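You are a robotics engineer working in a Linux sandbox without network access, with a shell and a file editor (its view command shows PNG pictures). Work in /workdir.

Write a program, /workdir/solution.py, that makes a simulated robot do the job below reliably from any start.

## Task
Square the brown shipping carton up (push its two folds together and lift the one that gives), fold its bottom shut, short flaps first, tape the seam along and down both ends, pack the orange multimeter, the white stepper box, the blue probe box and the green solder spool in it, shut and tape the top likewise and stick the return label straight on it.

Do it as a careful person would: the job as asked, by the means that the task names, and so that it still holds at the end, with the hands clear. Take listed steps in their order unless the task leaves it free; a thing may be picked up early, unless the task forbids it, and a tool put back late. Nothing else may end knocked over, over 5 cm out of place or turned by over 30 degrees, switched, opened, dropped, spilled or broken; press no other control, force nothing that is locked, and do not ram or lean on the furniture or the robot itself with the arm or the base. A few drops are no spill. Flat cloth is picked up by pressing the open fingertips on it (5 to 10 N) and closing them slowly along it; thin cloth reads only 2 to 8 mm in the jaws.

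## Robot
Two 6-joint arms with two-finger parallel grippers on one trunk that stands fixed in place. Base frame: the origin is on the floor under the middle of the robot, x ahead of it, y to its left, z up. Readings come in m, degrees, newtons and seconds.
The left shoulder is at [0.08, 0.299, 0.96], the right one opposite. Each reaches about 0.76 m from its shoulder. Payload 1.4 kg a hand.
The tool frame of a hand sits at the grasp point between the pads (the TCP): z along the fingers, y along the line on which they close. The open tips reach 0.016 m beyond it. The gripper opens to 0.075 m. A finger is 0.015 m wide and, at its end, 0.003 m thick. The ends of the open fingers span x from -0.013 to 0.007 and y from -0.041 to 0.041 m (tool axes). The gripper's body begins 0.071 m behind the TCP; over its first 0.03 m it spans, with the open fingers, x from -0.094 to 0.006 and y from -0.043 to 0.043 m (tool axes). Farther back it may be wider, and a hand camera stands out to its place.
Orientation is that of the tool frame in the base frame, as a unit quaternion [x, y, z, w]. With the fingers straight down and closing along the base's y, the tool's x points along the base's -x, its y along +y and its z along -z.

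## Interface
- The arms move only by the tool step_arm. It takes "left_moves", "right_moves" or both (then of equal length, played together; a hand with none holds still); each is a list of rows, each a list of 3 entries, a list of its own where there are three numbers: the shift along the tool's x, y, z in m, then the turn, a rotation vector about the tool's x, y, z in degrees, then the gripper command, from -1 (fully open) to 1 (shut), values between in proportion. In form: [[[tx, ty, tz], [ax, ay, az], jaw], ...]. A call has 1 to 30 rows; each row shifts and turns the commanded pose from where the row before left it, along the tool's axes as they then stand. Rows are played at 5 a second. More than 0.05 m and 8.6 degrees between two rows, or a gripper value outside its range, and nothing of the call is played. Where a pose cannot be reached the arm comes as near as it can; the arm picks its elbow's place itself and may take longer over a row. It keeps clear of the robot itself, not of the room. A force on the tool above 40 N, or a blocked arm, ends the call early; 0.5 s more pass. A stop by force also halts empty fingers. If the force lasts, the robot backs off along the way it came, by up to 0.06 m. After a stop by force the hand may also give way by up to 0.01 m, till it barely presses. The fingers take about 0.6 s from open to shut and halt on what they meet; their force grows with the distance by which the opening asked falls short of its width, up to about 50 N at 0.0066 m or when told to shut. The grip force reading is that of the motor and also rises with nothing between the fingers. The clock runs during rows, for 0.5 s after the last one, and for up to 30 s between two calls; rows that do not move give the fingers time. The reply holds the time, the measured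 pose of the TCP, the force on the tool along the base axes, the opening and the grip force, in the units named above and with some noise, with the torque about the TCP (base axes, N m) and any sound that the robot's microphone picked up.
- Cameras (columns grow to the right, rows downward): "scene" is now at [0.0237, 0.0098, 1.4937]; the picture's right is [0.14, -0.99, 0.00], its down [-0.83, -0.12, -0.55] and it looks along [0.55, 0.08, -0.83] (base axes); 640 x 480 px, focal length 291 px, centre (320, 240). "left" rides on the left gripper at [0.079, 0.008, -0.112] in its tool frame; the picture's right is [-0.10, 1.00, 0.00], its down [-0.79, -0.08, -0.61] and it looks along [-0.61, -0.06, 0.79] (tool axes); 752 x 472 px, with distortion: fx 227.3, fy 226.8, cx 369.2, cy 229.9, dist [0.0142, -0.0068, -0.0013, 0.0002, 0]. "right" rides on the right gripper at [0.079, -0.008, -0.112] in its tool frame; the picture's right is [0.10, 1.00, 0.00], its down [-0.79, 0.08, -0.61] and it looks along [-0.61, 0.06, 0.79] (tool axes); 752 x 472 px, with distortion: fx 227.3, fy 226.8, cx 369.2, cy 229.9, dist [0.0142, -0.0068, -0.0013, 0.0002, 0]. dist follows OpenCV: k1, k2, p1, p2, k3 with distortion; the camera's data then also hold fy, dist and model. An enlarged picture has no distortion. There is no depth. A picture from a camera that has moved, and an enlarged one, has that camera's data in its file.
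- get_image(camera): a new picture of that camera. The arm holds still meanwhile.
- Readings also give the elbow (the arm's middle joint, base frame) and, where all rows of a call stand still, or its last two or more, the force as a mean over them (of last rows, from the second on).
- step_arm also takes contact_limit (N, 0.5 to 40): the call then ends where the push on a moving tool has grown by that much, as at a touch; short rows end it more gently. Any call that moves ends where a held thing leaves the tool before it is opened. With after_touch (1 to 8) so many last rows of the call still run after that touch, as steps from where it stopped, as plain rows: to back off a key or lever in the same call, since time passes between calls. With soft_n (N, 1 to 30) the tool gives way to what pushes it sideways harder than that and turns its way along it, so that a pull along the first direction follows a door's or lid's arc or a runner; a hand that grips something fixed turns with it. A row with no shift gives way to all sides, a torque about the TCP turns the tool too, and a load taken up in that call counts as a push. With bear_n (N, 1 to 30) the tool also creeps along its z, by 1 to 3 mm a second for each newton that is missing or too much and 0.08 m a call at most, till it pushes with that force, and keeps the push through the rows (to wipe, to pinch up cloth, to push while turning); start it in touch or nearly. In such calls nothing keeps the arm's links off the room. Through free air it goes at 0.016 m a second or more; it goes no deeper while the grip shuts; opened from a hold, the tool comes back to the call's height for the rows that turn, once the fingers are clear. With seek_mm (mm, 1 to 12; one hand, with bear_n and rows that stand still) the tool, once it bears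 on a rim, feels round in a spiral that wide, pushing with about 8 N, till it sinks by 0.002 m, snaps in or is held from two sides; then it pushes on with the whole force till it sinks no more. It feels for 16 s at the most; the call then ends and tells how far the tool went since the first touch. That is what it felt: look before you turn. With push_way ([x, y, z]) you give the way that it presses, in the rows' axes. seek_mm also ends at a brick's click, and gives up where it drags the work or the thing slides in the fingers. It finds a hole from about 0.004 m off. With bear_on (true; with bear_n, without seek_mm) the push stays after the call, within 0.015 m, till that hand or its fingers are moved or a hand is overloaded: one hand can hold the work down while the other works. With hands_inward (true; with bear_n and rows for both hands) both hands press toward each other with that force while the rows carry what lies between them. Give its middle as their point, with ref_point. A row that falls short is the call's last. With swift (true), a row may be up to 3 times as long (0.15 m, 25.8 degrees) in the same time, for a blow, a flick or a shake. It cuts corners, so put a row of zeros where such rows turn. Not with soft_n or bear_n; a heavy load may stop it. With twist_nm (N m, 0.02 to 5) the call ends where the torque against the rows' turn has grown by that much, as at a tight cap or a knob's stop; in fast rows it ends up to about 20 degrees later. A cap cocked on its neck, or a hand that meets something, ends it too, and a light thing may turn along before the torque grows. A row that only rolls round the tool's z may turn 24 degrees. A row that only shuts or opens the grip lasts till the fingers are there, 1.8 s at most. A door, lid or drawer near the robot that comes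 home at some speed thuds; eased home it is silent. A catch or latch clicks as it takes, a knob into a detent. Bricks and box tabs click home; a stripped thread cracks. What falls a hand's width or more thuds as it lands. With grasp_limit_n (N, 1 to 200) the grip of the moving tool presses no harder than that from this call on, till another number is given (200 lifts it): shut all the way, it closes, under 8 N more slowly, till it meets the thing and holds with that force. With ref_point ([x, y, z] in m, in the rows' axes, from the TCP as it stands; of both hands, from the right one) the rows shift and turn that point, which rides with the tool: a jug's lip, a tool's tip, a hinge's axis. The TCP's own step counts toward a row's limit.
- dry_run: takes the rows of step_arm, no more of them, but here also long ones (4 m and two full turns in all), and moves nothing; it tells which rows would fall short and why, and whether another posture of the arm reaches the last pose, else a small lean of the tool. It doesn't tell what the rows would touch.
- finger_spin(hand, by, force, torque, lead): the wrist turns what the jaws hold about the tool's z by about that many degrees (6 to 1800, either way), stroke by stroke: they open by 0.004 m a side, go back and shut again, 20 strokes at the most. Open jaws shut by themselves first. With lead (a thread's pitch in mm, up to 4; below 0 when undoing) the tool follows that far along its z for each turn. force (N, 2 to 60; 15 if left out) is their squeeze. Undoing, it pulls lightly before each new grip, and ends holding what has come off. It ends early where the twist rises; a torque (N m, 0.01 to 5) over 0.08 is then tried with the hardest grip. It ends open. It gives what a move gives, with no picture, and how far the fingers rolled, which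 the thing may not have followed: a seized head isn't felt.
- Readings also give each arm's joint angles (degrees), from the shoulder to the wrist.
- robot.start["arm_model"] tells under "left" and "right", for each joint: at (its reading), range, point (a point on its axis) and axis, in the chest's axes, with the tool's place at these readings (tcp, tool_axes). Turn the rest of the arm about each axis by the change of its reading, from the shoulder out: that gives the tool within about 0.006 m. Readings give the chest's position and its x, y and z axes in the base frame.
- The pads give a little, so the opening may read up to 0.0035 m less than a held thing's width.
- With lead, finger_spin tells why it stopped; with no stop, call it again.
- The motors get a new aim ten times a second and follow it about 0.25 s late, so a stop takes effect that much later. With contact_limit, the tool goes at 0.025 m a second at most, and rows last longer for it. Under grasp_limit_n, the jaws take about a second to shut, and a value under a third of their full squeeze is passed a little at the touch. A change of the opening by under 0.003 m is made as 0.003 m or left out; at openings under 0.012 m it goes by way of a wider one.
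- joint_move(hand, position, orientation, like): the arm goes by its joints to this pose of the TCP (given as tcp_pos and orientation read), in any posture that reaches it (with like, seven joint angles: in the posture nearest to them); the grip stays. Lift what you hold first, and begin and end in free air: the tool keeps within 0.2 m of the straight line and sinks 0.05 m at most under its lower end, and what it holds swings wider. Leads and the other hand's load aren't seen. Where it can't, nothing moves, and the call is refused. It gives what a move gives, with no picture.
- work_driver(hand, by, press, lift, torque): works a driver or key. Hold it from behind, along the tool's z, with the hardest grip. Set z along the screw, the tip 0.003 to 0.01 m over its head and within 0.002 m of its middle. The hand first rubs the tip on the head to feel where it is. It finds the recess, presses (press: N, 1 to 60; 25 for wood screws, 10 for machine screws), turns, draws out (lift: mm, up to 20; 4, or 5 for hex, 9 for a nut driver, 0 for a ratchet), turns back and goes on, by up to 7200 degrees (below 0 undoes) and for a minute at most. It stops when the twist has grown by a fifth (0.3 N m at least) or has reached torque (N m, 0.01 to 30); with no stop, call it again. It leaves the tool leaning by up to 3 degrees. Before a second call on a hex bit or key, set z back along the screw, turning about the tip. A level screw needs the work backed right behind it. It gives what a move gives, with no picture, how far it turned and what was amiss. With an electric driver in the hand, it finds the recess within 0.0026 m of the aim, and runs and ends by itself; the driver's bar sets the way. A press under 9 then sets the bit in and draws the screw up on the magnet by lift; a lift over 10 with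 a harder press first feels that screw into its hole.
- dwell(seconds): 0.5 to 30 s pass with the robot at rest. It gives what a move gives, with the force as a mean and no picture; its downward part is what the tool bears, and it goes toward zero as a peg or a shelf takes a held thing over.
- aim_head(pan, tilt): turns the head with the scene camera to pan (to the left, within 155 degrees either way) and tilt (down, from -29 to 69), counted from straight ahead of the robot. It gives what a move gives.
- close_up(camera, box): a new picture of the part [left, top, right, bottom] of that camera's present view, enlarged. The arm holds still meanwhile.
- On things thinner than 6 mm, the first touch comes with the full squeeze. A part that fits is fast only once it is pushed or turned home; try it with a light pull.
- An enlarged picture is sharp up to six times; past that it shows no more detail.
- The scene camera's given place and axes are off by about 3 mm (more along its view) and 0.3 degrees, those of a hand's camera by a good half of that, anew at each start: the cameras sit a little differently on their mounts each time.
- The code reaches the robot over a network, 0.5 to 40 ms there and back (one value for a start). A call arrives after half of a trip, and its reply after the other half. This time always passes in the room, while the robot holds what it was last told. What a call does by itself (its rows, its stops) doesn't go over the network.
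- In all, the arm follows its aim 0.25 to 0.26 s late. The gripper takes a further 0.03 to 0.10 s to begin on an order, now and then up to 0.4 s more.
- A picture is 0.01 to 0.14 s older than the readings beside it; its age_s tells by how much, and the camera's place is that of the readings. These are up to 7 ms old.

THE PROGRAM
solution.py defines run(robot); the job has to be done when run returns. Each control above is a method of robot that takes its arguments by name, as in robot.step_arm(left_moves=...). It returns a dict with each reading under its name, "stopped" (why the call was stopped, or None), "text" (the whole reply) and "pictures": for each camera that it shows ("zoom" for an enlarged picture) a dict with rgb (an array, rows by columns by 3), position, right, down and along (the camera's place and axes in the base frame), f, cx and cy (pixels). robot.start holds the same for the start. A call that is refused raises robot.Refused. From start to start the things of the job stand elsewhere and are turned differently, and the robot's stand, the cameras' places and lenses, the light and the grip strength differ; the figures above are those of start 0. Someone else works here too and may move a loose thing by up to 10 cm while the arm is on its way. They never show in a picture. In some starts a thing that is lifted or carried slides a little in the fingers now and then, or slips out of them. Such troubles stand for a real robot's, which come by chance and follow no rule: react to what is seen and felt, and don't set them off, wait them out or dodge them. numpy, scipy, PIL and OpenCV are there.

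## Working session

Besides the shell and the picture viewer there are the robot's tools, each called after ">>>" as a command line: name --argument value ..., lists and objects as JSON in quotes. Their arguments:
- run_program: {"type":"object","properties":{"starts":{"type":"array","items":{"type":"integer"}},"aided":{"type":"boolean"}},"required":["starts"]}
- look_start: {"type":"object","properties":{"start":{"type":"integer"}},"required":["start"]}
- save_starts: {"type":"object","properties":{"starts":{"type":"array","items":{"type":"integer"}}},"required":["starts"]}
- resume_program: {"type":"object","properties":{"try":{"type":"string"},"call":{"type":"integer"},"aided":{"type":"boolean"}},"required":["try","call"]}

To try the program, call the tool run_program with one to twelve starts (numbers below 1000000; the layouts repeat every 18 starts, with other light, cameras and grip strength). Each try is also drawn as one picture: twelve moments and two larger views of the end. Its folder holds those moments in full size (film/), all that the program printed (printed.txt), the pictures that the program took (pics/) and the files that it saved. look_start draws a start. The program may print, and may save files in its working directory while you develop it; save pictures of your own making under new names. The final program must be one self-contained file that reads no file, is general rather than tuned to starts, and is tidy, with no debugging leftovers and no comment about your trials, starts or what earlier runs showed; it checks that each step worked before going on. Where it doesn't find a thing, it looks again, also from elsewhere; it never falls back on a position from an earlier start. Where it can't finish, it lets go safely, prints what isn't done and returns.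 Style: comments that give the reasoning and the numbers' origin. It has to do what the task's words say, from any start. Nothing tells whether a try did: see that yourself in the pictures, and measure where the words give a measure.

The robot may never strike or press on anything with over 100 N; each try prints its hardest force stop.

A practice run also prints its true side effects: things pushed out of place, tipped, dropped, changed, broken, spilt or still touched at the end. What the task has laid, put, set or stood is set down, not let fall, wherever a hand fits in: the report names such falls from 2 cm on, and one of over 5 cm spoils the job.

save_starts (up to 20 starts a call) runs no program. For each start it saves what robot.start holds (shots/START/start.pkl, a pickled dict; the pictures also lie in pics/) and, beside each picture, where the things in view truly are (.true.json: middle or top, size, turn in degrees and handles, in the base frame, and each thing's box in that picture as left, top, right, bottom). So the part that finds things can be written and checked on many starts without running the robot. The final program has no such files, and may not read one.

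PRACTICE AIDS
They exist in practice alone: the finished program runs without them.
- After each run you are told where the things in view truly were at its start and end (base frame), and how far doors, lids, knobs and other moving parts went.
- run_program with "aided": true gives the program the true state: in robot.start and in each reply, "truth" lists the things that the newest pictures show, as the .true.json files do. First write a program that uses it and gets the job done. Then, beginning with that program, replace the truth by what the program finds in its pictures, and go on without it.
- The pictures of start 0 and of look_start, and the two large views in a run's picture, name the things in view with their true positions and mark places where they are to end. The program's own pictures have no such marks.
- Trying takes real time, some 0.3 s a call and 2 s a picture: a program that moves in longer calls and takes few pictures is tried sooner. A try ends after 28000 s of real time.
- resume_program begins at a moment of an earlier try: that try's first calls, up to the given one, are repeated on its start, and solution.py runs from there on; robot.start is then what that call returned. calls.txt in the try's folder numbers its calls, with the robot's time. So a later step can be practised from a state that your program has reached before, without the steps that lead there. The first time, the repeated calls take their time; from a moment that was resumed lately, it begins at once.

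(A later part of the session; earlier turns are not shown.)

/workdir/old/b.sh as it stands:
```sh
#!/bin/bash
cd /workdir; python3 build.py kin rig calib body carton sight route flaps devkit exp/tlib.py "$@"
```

View /workdir/pics/m.png

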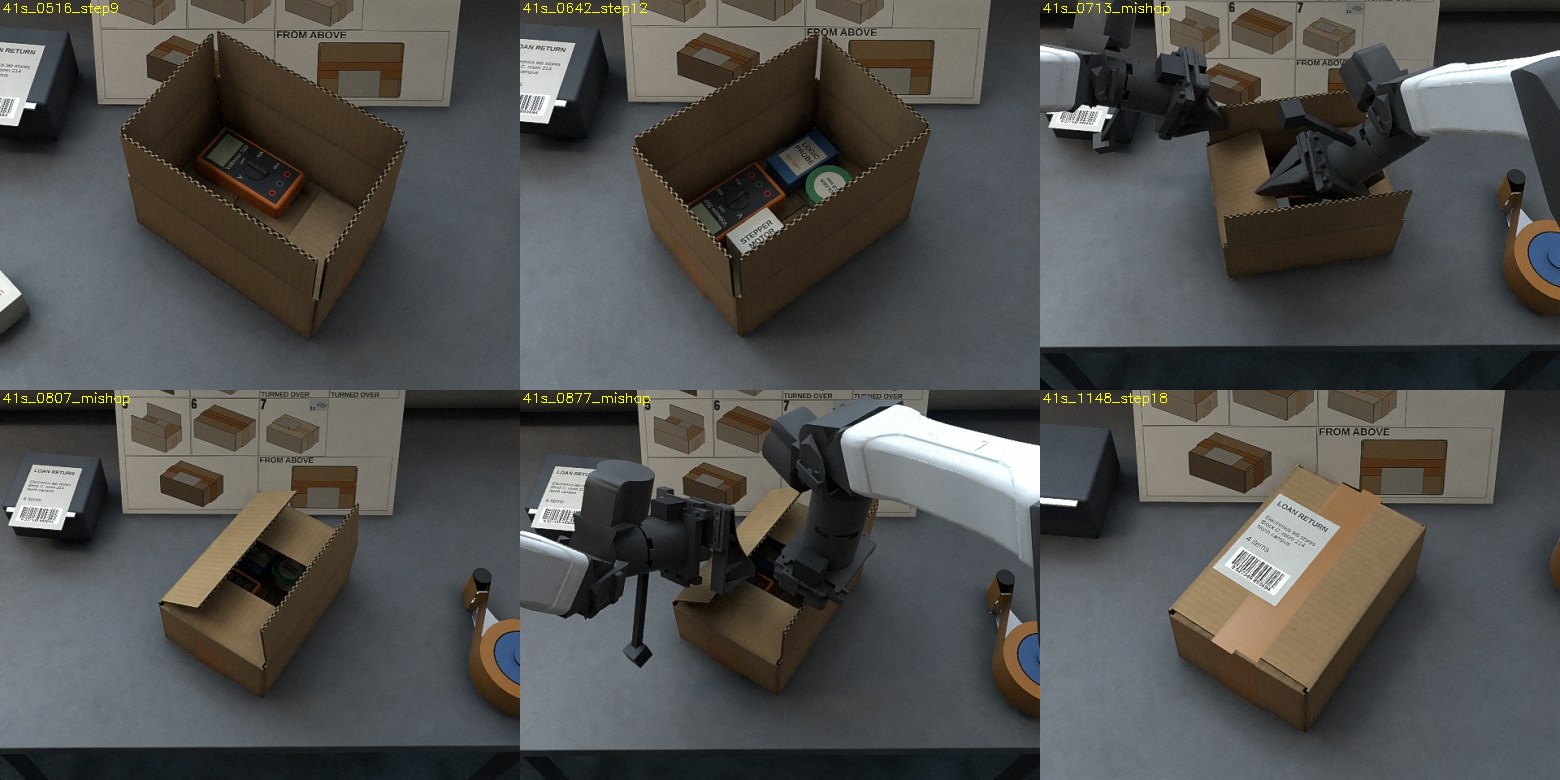

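```bash
cd /workdir && wc -l src/*.py && cat src/flaps.py
```

```text
    72 src/body.py
   103 src/calib.py
    67 src/carton.py
   185 src/devkit.py
   205 src/find.py
   128 src/flaps.py
   127 src/kin.py
   157 src/label.py
   122 src/main.py
   152 src/pack.py
   314 src/rig.py
    98 src/route.py
   350 src/shape.py
   172 src/sight.py
   215 src/tape.py
   121 src/things.py
  2588 total
from shape import *


def crease_force(name, angle):
    """What a fingertip 0.06 m from the hinge has to push with; a crease is stiffest just before it breaks."""
    if name in ("far", "near"):
        return np.interp(angle, (0, 15, 30, 60, 90), (0, 7, 8, 5, 4))
    return 4.2 * min(1, angle / 12)


def push_flap(rig, hand, name, finger, angles, forces=None):
    """Take a flap through these angles with a fingertip, while the other hand pushes back as hard."""
    box, holder = rig.world["carton"], other(hand)
    forces = [crease_force(name, a) for a in angles] if forces is None else forces
    # The push stays flatter than the flap's normal, so that friction never drags the fingertip down to the hinge.
    slopes = np.interp(angles, (0, 30, 60, 90, 180), (-5, 8, 45, 90, 180))
    pushes = np.array([-force * box.flap(name, slope)[:3, :3] @ OUT[name] for slope, force in zip(slopes, forces)])
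    bearing = rig.arm[holder].push * UP
    rig.move({hand: [finger(box, a) for a in angles], holder: [rig.goal(holder)] * len(angles)}, speed=0.008,
             push={hand: pushes, holder: bearing - pushes * (1, 1, 0)})


def come_to_flap(rig, hand, finger, angle, width):
    """Bring the fingertip to just outside a flap that stands at this angle."""
    box = hover(rig, lambda box: {hand: (shifted(finger(box, angle, 0.03), 0.04 * UP), width)})
    rig.reach({hand: finger(box, angle, 0.022)})
    rig.move({hand: finger(box, angle, 0.008)}, speed=0.008)


def far_corner(box, angle=0.0):
    """The left hand on the left corner of the far flap, low enough to stay out of the right hand's way."""
    return leaning(box.flap("far", angle), box.on_flap("far", angle, 0.035, 0, 0.082), 62)


def crease_short(rig, hand):
    """Bend the short flap on this hand's side well into the carton; it springs back by half. A push from the side
    would shear the tube, so the fingers' slanted edges bear down on the flap's top edge and roll on it."""
    contact = vec(-0.021, 0, 0.002)

    def fingers(box, angle):
        lean = np.interp(angle, (20, 60, 90, 128), (62, 47, 27, 0))
        return leaning(box.T, box.on_flap(hand, angle, FLAP, CARD / 2), SIDE[hand] * lean, 0, 90 + 105 * SIDE[hand], contact)

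    def bend(angles, down, inward):
        pushes = [box.way(0, -SIDE[hand] * side, -force) for force, side in zip(down, inward)]
        rig.move({hand: [fingers(box, angle) for angle in angles]}, speed=0.006, turn=4, push={hand: pushes})

    box = hover(rig, lambda box: {hand: (shifted(fingers(box, 0), 0.04 * UP), 0.0)})
    rig.arm[hand].push_at = contact
    rig.reach({hand: shifted(fingers(box, 0), 0.008 * UP)})
    bend((0, 0, 0, 7, 15, 22, 30), (2, 4, 6, 7, 7, 6.5, 6), (0.5, 1, 1.5, 2, 2, 2, 1.5))
    bend((45, 60, 75, 90), (5, 4.5, 4, 4), (1, 0.7, 0.3, 0))
    # In the packed carton the fingertips would meet the things from 115 degrees on.
    deepest = 113 if box.under else 128
    bend((102, deepest, deepest), (4, 4, 4), (-0.3, -0.7, -0.7))
    bend((100, 80, 60), (1.5, 0, 0), (0, 0, 0))
    rig.move({hand: shifted(rig.goal(hand), box.way(0, 0.02 * SIDE[hand], 0.06))})
    note(rig, **{hand: deepest / 2})
    park(rig, hand)
    need(getattr(see_carton(rig, "skew", otherwise=box), hand) > 45, "the %s short flap has not stayed bent" % hand)


def shut_short_flaps(rig):
    """Crease both short flaps, press them down and trap them under the far long flap."""
    if see_carton(rig, "skew").far > 20:
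        return
    for hand in HANDS:
        if getattr(rig.world["carton"], hand) < 45:
            crease_short(rig, hand)
    pinch(rig, "left", far_corner, (0, 0.05, 0.03))
    slide(rig, "left", work_place(rig, -0.015, -0.01, 10.0))

    def bridge(box, z):
        # The fingers' slanted edges, laid level, span the gap between the two flaps.
        return leaning(box.T, apply(box.T, (-0.027, 0.056, z)), -40, own=vec(-0.008, 0, 0.016))

    see_carton(rig, "skew")
    box = hover(rig, lambda box: {"right": (bridge(box, 0.11), 0.0)})
    rig.arm["right"].push_at = vec(-0.05, 0, -0.02)
    rig.reach({"right": bridge(box, 0.05)})
    rig.move({"right": [bridge(box, -0.008)] * 3}, speed=0.008, push={"right": -6 * UP})
    need(rig.miss("right")[2] < 0.012, "the short flaps have not gone down")
    rig.press({"left": -5 * UP}, 2)
    rig.move({"left": [far_corner(box, a) for a in (8, 15, 22, 30, 30, 40, 50)]}, speed=0.008, turn=4)
    rig.move({"right": [bridge(box, 0.02), shifted(bridge(box, 0.13), box.way(-0.015))]}, speed=0.012, push={"right": NO_PUSH})
    note(rig, far=50.0, left=85.0, right=85.0)
    park(rig, "right")
    # From 72 degrees the far flap springs back to about 35, which still holds the short ones.
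    rig.move({"left": [far_corner(box, a) for a in (58, 65, 72, 72)]}, speed=0.008, turn=4)
    rig.move({"left": [far_corner(box, a) for a in (60, 48, 36)]}, speed=0.01, push={"left": NO_PUSH})
    let_go(rig, "left", box.way(0, 0.05, 0.02), 0.02)
    note(rig, far=35.0)
    park(rig, "left")
    need(see_carton(rig, "far").far > 20, "the far flap has not stayed bent")


def shut_long_flaps(rig):
    """Turn the carton so that the seam suits the tape gun, and crease both long flaps flat."""
    if see_carton(rig, "far", "near").near > 25:
        return
    pinch(rig, "right", lambda box: leaning(box.T, box.on_flap("near", 0, 0.035), -7, 0, 180), (0, 0, 0.06))
    box = slide(rig, "right", taping_place(rig))
    inner_tip = vec(0, -0.039, 0.016)

    def left_finger(box, angle, off=0.004):
        reach = np.interp(angle, (30, 60, 90), (0.064, 0.066, 0.062))
        return leaning(box.T, box.on_flap("far", angle, reach, off, 0.04), 50, np.interp(angle, (0, 90), (10, 25)), 0, inner_tip)

    def right_finger(box, angle, off=0.005):
        return leaning(box.T, box.on_flap("near", angle, np.interp(angle, (0, 45, 90), (0.058, 0.066, 0.058)), off), -12, -45, -90)

    # The near flap jams on the short ones unless the far flap holds them right down.
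    come_to_flap(rig, "left", left_finger, min(box.far, 45) - 5, MAX_OPENING)
    rig.arm["left"].push_at = inner_tip
    push_flap(rig, "left", "far", left_finger, (45, 60, 75, 90, 90), (2, 5, 5.5, 6, 6))
    rig.press({"left": -10 * UP}, 2, jaws={"left": jaw_for(0.064)})
    need(abs(rig.miss("left")[2]) < 0.012, "the far flap has not gone down")
    note(rig, far=90.0, left=90.0, right=90.0)
    let_go(rig, "right", 0.07 * UP)
    come_to_flap(rig, "right", right_finger, 0, 0.0)
    for angles in ((0, 7, 15), (22, 30), (45, 60), (75, 90, 90)):
        push_flap(rig, "right", "near", right_finger, angles)
    box = note(rig, far=50.0, near=42.0)
    rig.move({"right": [right_finger(box, a) for a in (70, 50, 40)] + [right_finger(box, 40, 0.04)]}, speed=0.01, push={"right": NO_PUSH})
    rig.move({"left": shifted(rig.goal("left"), box.way(0.02, 0, 0.08))}, speed=0.01, push={"left": NO_PUSH})
    park(rig, *HANDS)
    box = see_carton(rig, "far", "near")
    need(min(box.far, box.near) > 25, "a long flap has not stayed bent")
```

```bash
cd /workdir && cat src/main.py && cat b.sh d.sh && cat exp/one.py
```

```text
from label import *


def touch_table(rig):
    """The cameras leave the heights a few millimetres off: each hand feels for the table near the carton."""
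    heights = {}
    for hand in HANDS:
        def finger(x, y, z):
            return tool((x, y, TABLE + z), (0.2, 0, -1))

        places = [(x, SIDE[hand] * y) for x, y in product(np.arange(0.3, 0.6, 0.025), np.arange(0, 0.45, 0.025)) if on_table(rig, x, SIDE[hand] * y, 0.02)]
        place = best_way(rig, [(30 * np.hypot(x - 0.45, y), hand, [finger(x, y, 0)], (x, y)) for x, y in places], skip=("table",), enough=(12, 0.02))
        need(place, "the %s hand finds no bare table" % hand)
        travel(rig, hand, finger(*place, 0.05), SHUT)
        rig.reach({hand: finger(*place, 0.012)})
        rig.move({hand: [finger(*place, -0.008)] * 2}, speed=0.003, push={hand: -3 * UP})
        heights[hand] = apply(rig.at(hand), TIP)[2] - TABLE
        rig.move({hand: finger(*place, 0.05)}, push={hand: NO_PUSH})
        park(rig, hand)
    mean = np.mean(list(heights.values()))
    rig.shift_frame(-mean * UP)
    for hand, height in heights.items():
        rig.arm[hand].base = rig.arm[hand].base + (mean - height) * UP


def get_bearings(rig):
    for hand in HANDS:
        rig.swing(hand, parked(hand))
    rig.reply, rig.head_mount = rig.robot.aim_head(pan=0, tilt=52), np.eye(4)
    rig.overview = rig.look("scene")
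    tiles = [look_at(rig, point, 0.29) for point in ((0.62, 0.36, 0.78), (0.62, 0.05, 0.8), (0.62, -0.3, 0.78))]
    need(calibrate(rig, tiles, survey(rig)) < 1, "the cameras and the arms do not agree")


def find_all(rig):
    rig.overview = rig.look("scene")
    survey_table(rig)
    leaflet = find_anywhere(rig, "leaflet", Leaflet(0, 0, 0), lambda x, y: on_table(rig, x, y, 0.25), 15)
    # Its drawings have the carton's colour.
    rig.drawings = grown((tint(rig, rig.overview, "card", None) > 0) & painted(rig.overview, [(leaflet.blocks()[0], 1)]), 1)
    find_anywhere(rig, "carton", Carton(0, 0, 0, FLAT, lying=True), lambda x, y: on_table(rig, x, y, 0.03), 45)
    for name in ("gun", "feeder", *ITEMS):
        find(rig, name)
    choose_place(rig)


def choose_place(rig):
    # The carton is worked on as near as lets it stand wholly on the table, and a little to the right for the gun's sake.
    rig.place = np.clip(rig.table_edge + 0.125, 0.445, 0.47), -0.03


def clear_hands(rig):
    """After a mishap: let go of the carton, set down what is carried, and take both hands away."""
    for hand in HANDS:
        arm = rig.arm[hand]
        if arm.held in ("gun", *ITEMS) and rig.width(hand) < 0.01:
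            arm.empty()
        if not np.allclose(rig.goal(hand), parked(hand), atol=0.01):
            rig.press({hand: NO_PUSH}, may_stop=True)
            if arm.jaw == SHUT and not arm.held and rig.width(hand) > 0.001:
                rig.open(hand, min(MAX_OPENING, rig.width(hand) + 0.02))
            draw_back(rig, hand, 0.05 * UP - 0.03 * rig.goal(hand)[:3, 2], speed=0.012, may_stop=True)
    for hand in sorted(HANDS, key=lambda hand: bool(rig.arm[hand].held)):
        if rig.arm[hand].held == "gun":
            put_gun(rig, gun_rest(rig))
        elif rig.arm[hand].held in ITEMS:
            lay_ready(rig, hand, *rig.carried)
        park(rig, hand)


def give_up(rig):
    """Whatever could not be put away is lowered where it is, until it rests, and let go."""
    for hand in HANDS:
        if rig.arm[hand].held in ("gun", *ITEMS):
            with suppress(Failed, rig.robot.Refused):
                while rig.miss(hand)[2] < 0.012 and rig.goal(hand)[2, 3] > TABLE:
                    rig.move({hand: [shifted(rig.goal(hand), -0.01 * UP)] * 2})
                rig.open(hand, MAX_OPENING)
                rig.move({hand: backed(rig.goal(hand), 0.08)})


def shut_top_short_flaps(rig):
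    if rig.world["carton"].left < 45:
        turn_open_carton(rig, work_place(rig, -0.015, 0.03, 0.0))
    shut_short_flaps(rig)


def job():
    def shutting(end):
        return [("crease the %s's long flaps" % end, shut_long_flaps), ("tape the " + end, tape_seam)]

    return [("feel for the table", touch_table), ("square the carton up", square_up), ("stand it up, bottom on top", stand_up),
            ("lay the tape gun ready", lay_gun_ready), ("fold the bottom's short flaps", shut_short_flaps), *shutting("bottom"),
            ("tip the carton over", tip_over), ("stand it on its bottom", stand_up),
            *[("pack the " + name, partial(pack, name=name)) for name in ITEMS],
            ("fold the top's short flaps", shut_top_short_flaps), *shutting("top"),
            ("lay the label on", lay_label), ("press it down", press_label), ("put the tape gun back", put_gun_back)]


def attempt(rig, step, tries=4):
    """Every step starts from what it sees, so after a mishap it can simply be begun again."""
    for left in reversed(range(tries)):
        try:
            look_round(rig)
            return step(rig)
        except Failed as mishap:
            print("mishap:", mishap)
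            clear_hands(rig)
            if not left:
                raise


def run(robot):
    rig, steps = Rig(robot), [("calibrate the arms", get_bearings), ("find the things", find_all), *job()]
    try:
        while steps:
            attempt(rig, steps[0][1])
            del steps[0]
        print("done")
    except (Failed, robot.Refused) as reason:
        give_up(rig)
        print("stopped because %s; not done: %s" % (reason, "; ".join(name for name, _ in steps)))
#!/bin/bash
cd /workdir; python3 build.py kin rig body carton things route calib sight find shape flaps tape pack label main "$@"
#!/bin/bash
# ./d.sh 'python settings' [extra files]: dev build
cd /workdir; echo "$1" > exp/set.py; shift; ./b.sh devkit "$@" exp/set.py
_pf = push_flap
def tell(rig, hand, name, label):
    box = rig.world['carton']; snap(rig, label, box.T[:3, 3], 0.16)
    C = inv(box.T)
    log(label, rig.robot.n, *[f"{h[0]}:{(1000*apply(C @ rig.at(h), rig.arm[h].push_at)).round()} m{(1000*C[:3,:3]@rig.miss(h)).round()} F{(C[:3,:3]@rig.force(h)).round()}" for h in HANDS], 'lead', round(1000*np.linalg.norm(rig.arm[hand].aim[:3,3]-rig.read(hand)[:3,3])), true_carton(rig))
def push_flap(rig, hand, name, finger, angles, forces=None):
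    if name == 'far':
        log(brief(rig.world['carton'])); tell(rig, hand, name, 'f0')
        for a, f in zip(angles, forces):
            _pf(rig, hand, name, finger, [a], [f]); tell(rig, hand, name, f'f{a}')
    else: _pf(rig, hand, name, finger, angles, forces); tell(rig, hand, name, f'n{angles[-1]}')
```

```bash
cd /workdir && cat src/rig.py src/carton.py
```

```text
from kin import *

HANDS = ("left", "right")
OPEN, SHUT = -1.0, 1.0
MAX_OPENING = 0.075
TABLE = 0.74

# Joint friction leaves each motor this many degrees short of its command; the gears' play loses a little more.
DEAD_BAND = vec(0.5, 1.5, 1.0, 1.35, 0.9, 0.8)
SAG = vec(0, -0.25, -0.2, 0, 0, 0)
STIFFNESS = np.radians(vec(80, 80, 80, 10, 10, 10))  # N m per degree
PLAY = vec(0.2, 0.07, 0.03, 0.05, 0.08, 0.06)
TIP = vec(0, 0, 0.016)
NO_PUSH = np.zeros(3)


def jaw_for(width):
    return float(np.clip(1 - 2 * width / MAX_OPENING, -1, 1))


class Failed(Exception):
    """A step that cannot be finished."""


def need(condition, otherwise):
    if not condition:
        raise Failed(otherwise)


class Camera:
    """A picture with its pinhole model (the lens distortion is taken out)."""

    def __init__(self, picture):
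        self.rgb = np.ascontiguousarray(picture["rgb"])
        self.K = np.array([[picture["f"], 0, picture["cx"] - 0.5], [0, picture.get("fy", picture["f"]), picture["cy"] - 0.5], [0, 0, 1.0]])
        if picture.get("dist") is not None and np.any(picture["dist"]):
            self.rgb = cv2.undistort(self.rgb, self.K, np.asarray(picture["dist"], float))
        R = np.column_stack([picture["right"], picture["down"], picture["along"]])
        self.T = pose(picture["position"], Rotation.from_matrix(R).as_matrix())

    def project(self, points):
        c = apply(inv(self.T), points) @ self.K.T
        return c[..., :2] / np.maximum(c[..., 2:], 1e-6)

    def own_rays(self, pixels):
        pixels = np.asarray(pixels, float)
        rays = np.concatenate([pixels, np.ones(pixels.shape[:-1] + (1,))], -1) @ np.linalg.inv(self.K).T
        return rays / np.linalg.norm(rays, axis=-1, keepdims=True)

    def rays(self, pixels):
        return self.own_rays(pixels) @ self.T[:3, :3].T

    def on_plane(self, pixels, point, normal=UP):
        rays = self.rays(pixels)
        return self.T[:3, 3] + rays * (((np.asarray(point) - self.T[:3, 3]) @ normal) / (rays @ normal))[..., None]

    def at_height(self, pixels, z):
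        return self.on_plane(pixels, (0, 0, z))


def small_pose(x):
    """A pose from a shift (m) and a rotation vector (degrees)."""
    return pose(x[:3], Rotation.from_rotvec(np.radians(x[3:6])).as_matrix())


class Arm:
    """One arm: its errors (found by calibrate) and what it was last told."""

    def __init__(self, hand, aim):
        self.hand = hand
        self.zero, self.base, self.mount = np.zeros(6), np.zeros(3), np.eye(4)
        self.aim, self.goal, self.jaw, self.adrift = aim, aim, OPEN, False
        self.heading, self.trim = np.zeros(6), np.zeros(6)
        self.push, self.push_at, self.weight_at, self.bend = NO_PUSH, TIP, TIP, np.zeros(6)
        self.empty()

    def empty(self):
        self.held, self.grasp, self.load, self.weight = None, None, np.zeros((0, 4)), 0.0

    def hold(self, name, blocks, grasp):
        """Note a carried thing: its blocks, and the tool's pose, both in the thing's own frame."""
        self.held, self.grasp, self.load = name, grasp, np.vstack([block.balls(grasp) for block in blocks])

    def true_pose(self, q, heading):
        return pose(self.base) @ links(self.hand, q + self.zero - PLAY * heading)[-1]

    def joints_for(self, T):
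        return solve_joints(self.hand, pose(-self.base) @ T)[0] - self.zero

    def margin(self, T):
        """Degrees that the tightest joint has to spare at this true pose."""
        q, spare = solve_joints(self.hand, pose(-self.base) @ T)
        q = q - self.zero
        return min(spare + 6, np.min(q - JOINT_LOW), np.min(JOINT_HIGH - q))

    def eased(self, T, spare=0):
        """The pose itself if it is in reach, or else pitched about the fingertips by as little as will do."""
        if self.margin(T) > spare:
            return T
        tip = apply(T, TIP)
        across = np.cross(UP, tip - vec(YAW_AXIS_X, SIDE[self.hand] * YAW_AXIS_Y, 0))
        pitched = (pose(tip, rot(across, angle)) @ pose(-tip) @ T for angle in sorted(range(-40, 41), key=abs))
        return next((P for P in pitched if self.margin(P) > spare), T)

    def command_for(self, T, push):
        """The pose to command so that the tool comes to rest at T: each joint is led by its dead band."""
        T = self.eased(T)
        q = self.joints_for(T)
        change = q - self.joints_for(self.goal)
        self.heading = np.clip(self.heading + change / 0.15, -1, 1)
        self.trim = self.trim * np.exp(-np.abs(change).max() / 30)
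        self.goal, self.push = T, push
        torque = joint_torques(self.hand, q, self.push_at, self.push) + joint_torques(self.hand, q, self.weight_at, self.weight * UP)
        self.bend = torque / STIFFNESS
        q = q + (DEAD_BAND + PLAY) * self.heading + SAG + self.bend + self.trim
        return links(self.hand, np.clip(q, JOINT_LOW + 0.5, JOINT_HIGH - 0.5))[-1]


class Rig:
    """The robot, moved and read in true base-frame poses."""

    def __init__(self, robot):
        self.robot, self.reply = robot, robot.start
        self.arm = {h: Arm(h, self.read(h)) for h in HANDS}
        self.head_mount, self.offset = np.eye(4), np.zeros(3)
        self.world, self.heard = {}, ""
        self.gun_home = self.carried = self.label_side = None

    def read(self, hand):
        return pose(self.reply[hand + "_tcp_pos"], Rotation.from_quat(self.reply[hand + "_orientation"]).as_matrix())

    def joints(self, hand):
        return np.array(self.reply[hand + "_joint angles"])[[0, 1, 3, 4, 5, 6]]

    def lag(self, hand):
        return solve_joints(hand, self.arm[hand].aim)[0] - self.joints(hand)

    def at(self, hand):
        """Where the tool truly is."""
        q = solve_joints(hand, self.read(hand))[0]
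        return self.arm[hand].true_pose((q + self.joints(hand)) / 2, np.tanh(2 * self.lag(hand) / DEAD_BAND))

    def goal(self, hand):
        return self.arm[hand].goal

    def miss(self, hand):
        """How far the point that does the pushing is from where it should be."""
        return apply(self.at(hand), self.arm[hand].push_at) - apply(self.goal(hand), self.arm[hand].push_at)

    def force(self, hand):
        return np.array(self.reply.get(hand + "_mean force", self.reply[hand + "_wrist_force"]))

    def width(self, hand):
        return self.reply[hand + "_width"]

    def sounds(self):
        """What was heard during the moves since this was last asked."""
        heard, self.heard = self.heard, ""
        return heard

    def is_free(self, hand):
        """It neither pinches nor presses anything."""
        arm = self.arm[hand]
        return not arm.push.any() and (arm.held or arm.jaw < SHUT or self.width(hand) < 0.001)

    def move(self, paths, jaws=None, speed=0.03, turn=6.0, push=None, may_stop=False):
        """Move each hand straight through its poses (equally many), speed metres and turn degrees a row at most,
        while the force that it exerts changes to push."""
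        paths = {h: [p] if np.ndim(p) == 2 else list(p) for h, p in paths.items()}
        for h, jaw in (jaws or {}).items():
            self.arm[h].jaw = jaw
        fine, shares = self.subdivide({h: [self.goal(h)] + paths[h] for h in paths}, speed, turn)
        aims = {}
        for h in paths:
            arm, count = self.arm[h], len(paths[h])
            wanted = np.asarray((push or {}).get(h, arm.push), float)
            pushes = np.linspace(arm.push, wanted, count + 1) if wanted.ndim == 1 else np.vstack([arm.push, wanted])
            pushes = np.column_stack([np.interp(shares, range(count + 1), part) for part in pushes.T])
            aims[h] = [arm.aim] + [arm.command_for(T, force) for T, force in zip(fine[h], pushes)]
        rows = self.subdivide(aims, 0.049, 8.4)[0]
        while any(rows.values()):
            if not self.play(rows):
                need(may_stop, self.reply["stopped"])
                return False
        return True

    def play(self, rows):
        """Take one call's worth of poses off the lists and send them. Tells whether the call ran to its end."""
        moves, back_in_reach = {h + "_moves": [] for h in rows}, []
        for _ in range(min(30, *map(len, rows.values()))):
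            for h, poses in rows.items():
                arm = self.arm[h]
                step, arm.aim = inv(arm.aim) @ poses[0], poses.pop(0)
                moves[h + "_moves"].append([step[:3, 3].tolist(), rotvec(step[:3, :3]).tolist(), arm.jaw])
                # At the very end of its reach the arm may fall short by a little without saying so.
                if solve_joints(h, arm.aim)[1] < 0:
                    arm.adrift = True
                elif arm.adrift and not arm.push.any():
                    back_in_reach.append(h)
            if back_in_reach:
                break
        self.reply = self.robot.step_arm(**moves)
        self.heard += self.reply["text"].partition("heard:")[2].partition("\n")[0]
        stopped, text = self.reply["stopped"], self.reply["text"]
        for h in rows:
            if stopped:
                self.restart(h)
            elif h in back_in_reach or h + " hand out of reach" in text:
                self.go_to_aim(h)
        return not stopped

    @staticmethod
    def subdivide(paths, speed, turn):
        fine, shares = {h: [] for h in paths}, []
        for k in range(1, len(next(iter(paths.values())))):
            gaps = [inv(path[k - 1]) @ path[k] for path in paths.values()]
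            count = max(max(np.linalg.norm(g[:3, 3]) / speed, np.linalg.norm(rotvec(g[:3, :3])) / turn) for g in gaps)
            count = max(1, int(np.ceil(count - 1e-6)))
            for h, path in paths.items():
                fine[h] += [blend(path[k - 1], path[k], (i + 1) / count) for i in range(count)]
            shares += [k - 1 + (i + 1) / count for i in range(count)]
        return fine, shares

    def restart(self, hand):
        """After a stop the robot goes on from where the tool stands."""
        arm = self.arm[hand]
        arm.aim, arm.adrift = self.read(hand), False
        arm.goal, arm.heading, arm.trim, arm.push = self.at(hand), np.zeros(6), np.zeros(6), np.zeros(3)

    def reach(self, paths, jaws=None, within=0.0015, **options):
        """Move as above, ease to a halt, and trim the commands until the tools stand at their goals."""
        paths = {h: [self.goal(h)] + ([p] if np.ndim(p) == 2 else list(p)) for h, p in paths.items()}
        length = max(max(np.linalg.norm(p[-1][:3, 3] - p[-2][:3, 3]) for p in paths.values()), 1e-6)
        ease = [1 - left / length for left in (0.025, 0.01, 0.003) if left < 0.8 * length] + [1, 1]
        self.move({h: p[1:-1] + [blend(p[-2], p[-1], s) for s in ease] for h, p in paths.items()}, jaws, **options)
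        self.settle(*paths, within=within)

    def settle(self, *hands, within=0.0015, tries=3):
        for _ in range(tries):
            off = [h for h in hands if np.linalg.norm(self.at(h)[:3, 3] - self.goal(h)[:3, 3]) > within]
            if not off:
                break
            for h in off:
                arm = self.arm[h]
                miss = arm.joints_for(arm.goal) - arm.joints_for(self.at(h))
                # A joint that has to go on gets its miss added; one that has to turn back first crosses its dead band.
                lag, far = self.lag(h) - SAG - arm.bend, np.abs(miss) > 0.1
                onward = lag * np.sign(miss) > 0.6 * DEAD_BAND
                change = np.where(far, np.where(onward, miss, miss + 0.9 * DEAD_BAND * np.sign(miss) - lag), 0)
                heading = np.where(far, np.sign(miss), arm.heading)
                arm.trim = np.clip(arm.trim + change - (DEAD_BAND + PLAY) * (heading - arm.heading), -3, 3)
                arm.heading = heading
            self.move({h: [self.goal(h)] * 3 for h in off})

    def swing(self, hand, T):
        """A long way through free air, by the joints."""
        arm = self.arm[hand]
        arm.trim = np.zeros(6)
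        arm.aim = arm.command_for(T, np.zeros(3))
        self.go_to_aim(hand)

    def go_to_aim(self, hand):
        """Rows are relative, so one that falls short spoils all later ones until the pose is given outright."""
        aim = self.arm[hand].aim
        self.arm[hand].adrift = solve_joints(hand, aim)[1] < 0
        try:
            self.reply = self.robot.joint_move(hand=hand, position=aim[:3, 3].tolist(), orientation=Rotation.from_matrix(aim[:3, :3]).as_quat().tolist(),
                                               like=np.insert(solve_joints(hand, aim)[0], 2, 0.0).tolist())
            trouble = self.reply["stopped"]
        except self.robot.Refused as refusal:
            trouble = str(refusal)
        if trouble:
            self.restart(hand)
            raise Failed(trouble)

    def shift_frame(self, shift):
        """Count all places from now on as this much farther along the base's axes."""
        self.offset = self.offset + shift
        for arm in self.arm.values():
            arm.base, arm.goal = arm.base + shift, pose(shift) @ arm.goal

    def press(self, pushes, rows=3, **options):
        """Stay in place and change the forces that the hands exert."""
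        return self.move({h: [self.goal(h)] * rows for h in pushes}, push=pushes, **options)

    def shut(self, hand):
        """Shut the jaws (they take up to 1.1 s) and give the width of what they hold."""
        self.move({hand: [self.goal(hand)] * 6}, {hand: SHUT})
        return self.width(hand)

    def open(self, hand, width):
        """Open the jaws; the first call may end early as the held thing leaves them."""
        for may_stop in (True, False):
            if self.move({hand: [self.goal(hand)] * 3}, {hand: jaw_for(width)}, may_stop=may_stop):
                break
        self.arm[hand].empty()

    def look(self, name, box=None):
        """A picture, or an enlarged part of it, with the camera's true pose."""
        if box is None:
            cam = Camera(self.robot.get_image(camera=name)["pictures"][name])
        else:
            cam = Camera(self.robot.close_up(camera=name, box=[int(round(v)) for v in box])["pictures"]["zoom"])
        if name == "scene":
            cam.T = pose(self.offset) @ cam.T @ self.head_mount
        else:
            cam.T = self.at(name) @ inv(self.read(name)) @ cam.T @ self.arm[name].mount
        return cam


def tool(tip, along, camera_side=(-1, 0, -1), lead=0.016):
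    """The tool pose that puts the fingertips (lead beyond the TCP) at tip, pointing along."""
    R = axes(along, camera_side)
    return pose(np.asarray(tip, float) - lead * R[:, 2], R)
from body import *

# The carton, measured to the middle of its card: half length, half width, wall height, flap length, card thickness.
HALF_L, HALF_W, WALL, FLAP, CARD = 0.1115, 0.0768, 0.091, 0.076, 0.0035
# The short flaps hinge one card lower than the long ones.
SHORT_DROP = 0.004
# The skew of the flat carton, whose walls lie on each other.
FLAT = -88.0
# Each wall and its flap are named by where they stand; this is the way out of the carton there.
OUT = {"far": AHEAD, "near": -AHEAD, "left": LEFT, "right": -LEFT}


@dataclass
class Carton:
    """The carton as a tube that may shear. Its frame T lies in the middle of the rim that is being worked on, with y
    along the seam and z out of that end: upwards, or towards the robot while it lies on its near wall."""
    x: float
    y: float
    yaw: float
    skew: float = 0.0  # degrees from square; below 0 the far wall stands to the right of the near one
    lying: bool = False
    under: float = 0.0  # the flaps of the other end; a flap is at 0 in line with its wall and at 90 when shut
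    far: float = 0.0
    near: float = 0.0
    left: float = 0.0
    right: float = 0.0
    colour, turns = "card", 180

    @property
    def T(self):
        if self.lying:
            height = CARD / 2 + HALF_W * np.cos(np.radians(self.skew))
            return pose((self.x, self.y, TABLE + height), rot(UP, self.yaw) @ rot(LEFT, -90)) @ pose(WALL / 2 * UP)
        return pose((self.x, self.y, TABLE + WALL + (CARD / 2 if self.under else FLAP)), rot(UP, self.yaw))

    def way(self, x=0.0, y=0.0, z=0.0):
        return self.T[:3, :3] @ vec(x, y, z)

    def flap(self, name, angle=0.0):
        """A frame in the middle of the hinge with z along the flap, in the carton's own axes where the flap is upright."""
        shear, out = rot(UP, self.skew), OUT[name]
        hinge = pose(HALF_W * shear @ out) if out[0] else pose(HALF_L * out - SHORT_DROP * UP, shear)
        return self.T @ hinge @ pose(R=rot(np.cross(out, UP), angle))

    def on_flap(self, name, angle, r, off=0.0, along=0.0):
        """The point r from the hinge, off the flap's middle plane outwards, and along the hinge from its middle."""
        return apply(self.flap(name, angle), r * UP + off * OUT[name] + along * np.abs(np.cross(UP, OUT[name])))

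    def blocks(self):
        blocks = []
        for name, out in OUT.items():
            flat = vec(CARD, 2 * HALF_L, 0) if out[0] else vec(2 * HALF_W, CARD, 0)
            drop, slots = (0.0, -0.009 * LEFT) if out[0] else (SHORT_DROP, -0.009 * AHEAD)
            lower_hinge = self.flap(name) @ pose((2 * drop - WALL) * UP, rot(np.cross(out, UP), 180 - self.under))
            blocks += [Block(name + " wall", self.flap(name) @ pose((drop - WALL / 2) * UP), flat + (WALL - 2 * drop) * UP),
                       Block(name + " flap", self.flap(name, getattr(self, name)) @ pose(FLAP / 2 * UP), flat + slots + FLAP * UP),
                       Block(name + " lower flap", lower_hinge @ pose(FLAP / 2 * UP), flat + slots + FLAP * UP)]
        return blocks

    def marks(self):
        return [(block, 1) for block in self.blocks()]


def leaning(frame, tip, toward_y, toward_x=0.0, roll=0.0, own=TIP):
    """A hand over tip (a base-frame point) with its jaws along the frame's x and its camera towards y, then rolled and leant."""
    R = frame[:3, :3] @ rot(LEFT, toward_x) @ rot(AHEAD, -toward_y) @ axes(-UP, LEFT) @ rot(UP, roll)
    return pose(np.asarray(tip, float) - R @ own, R)
```

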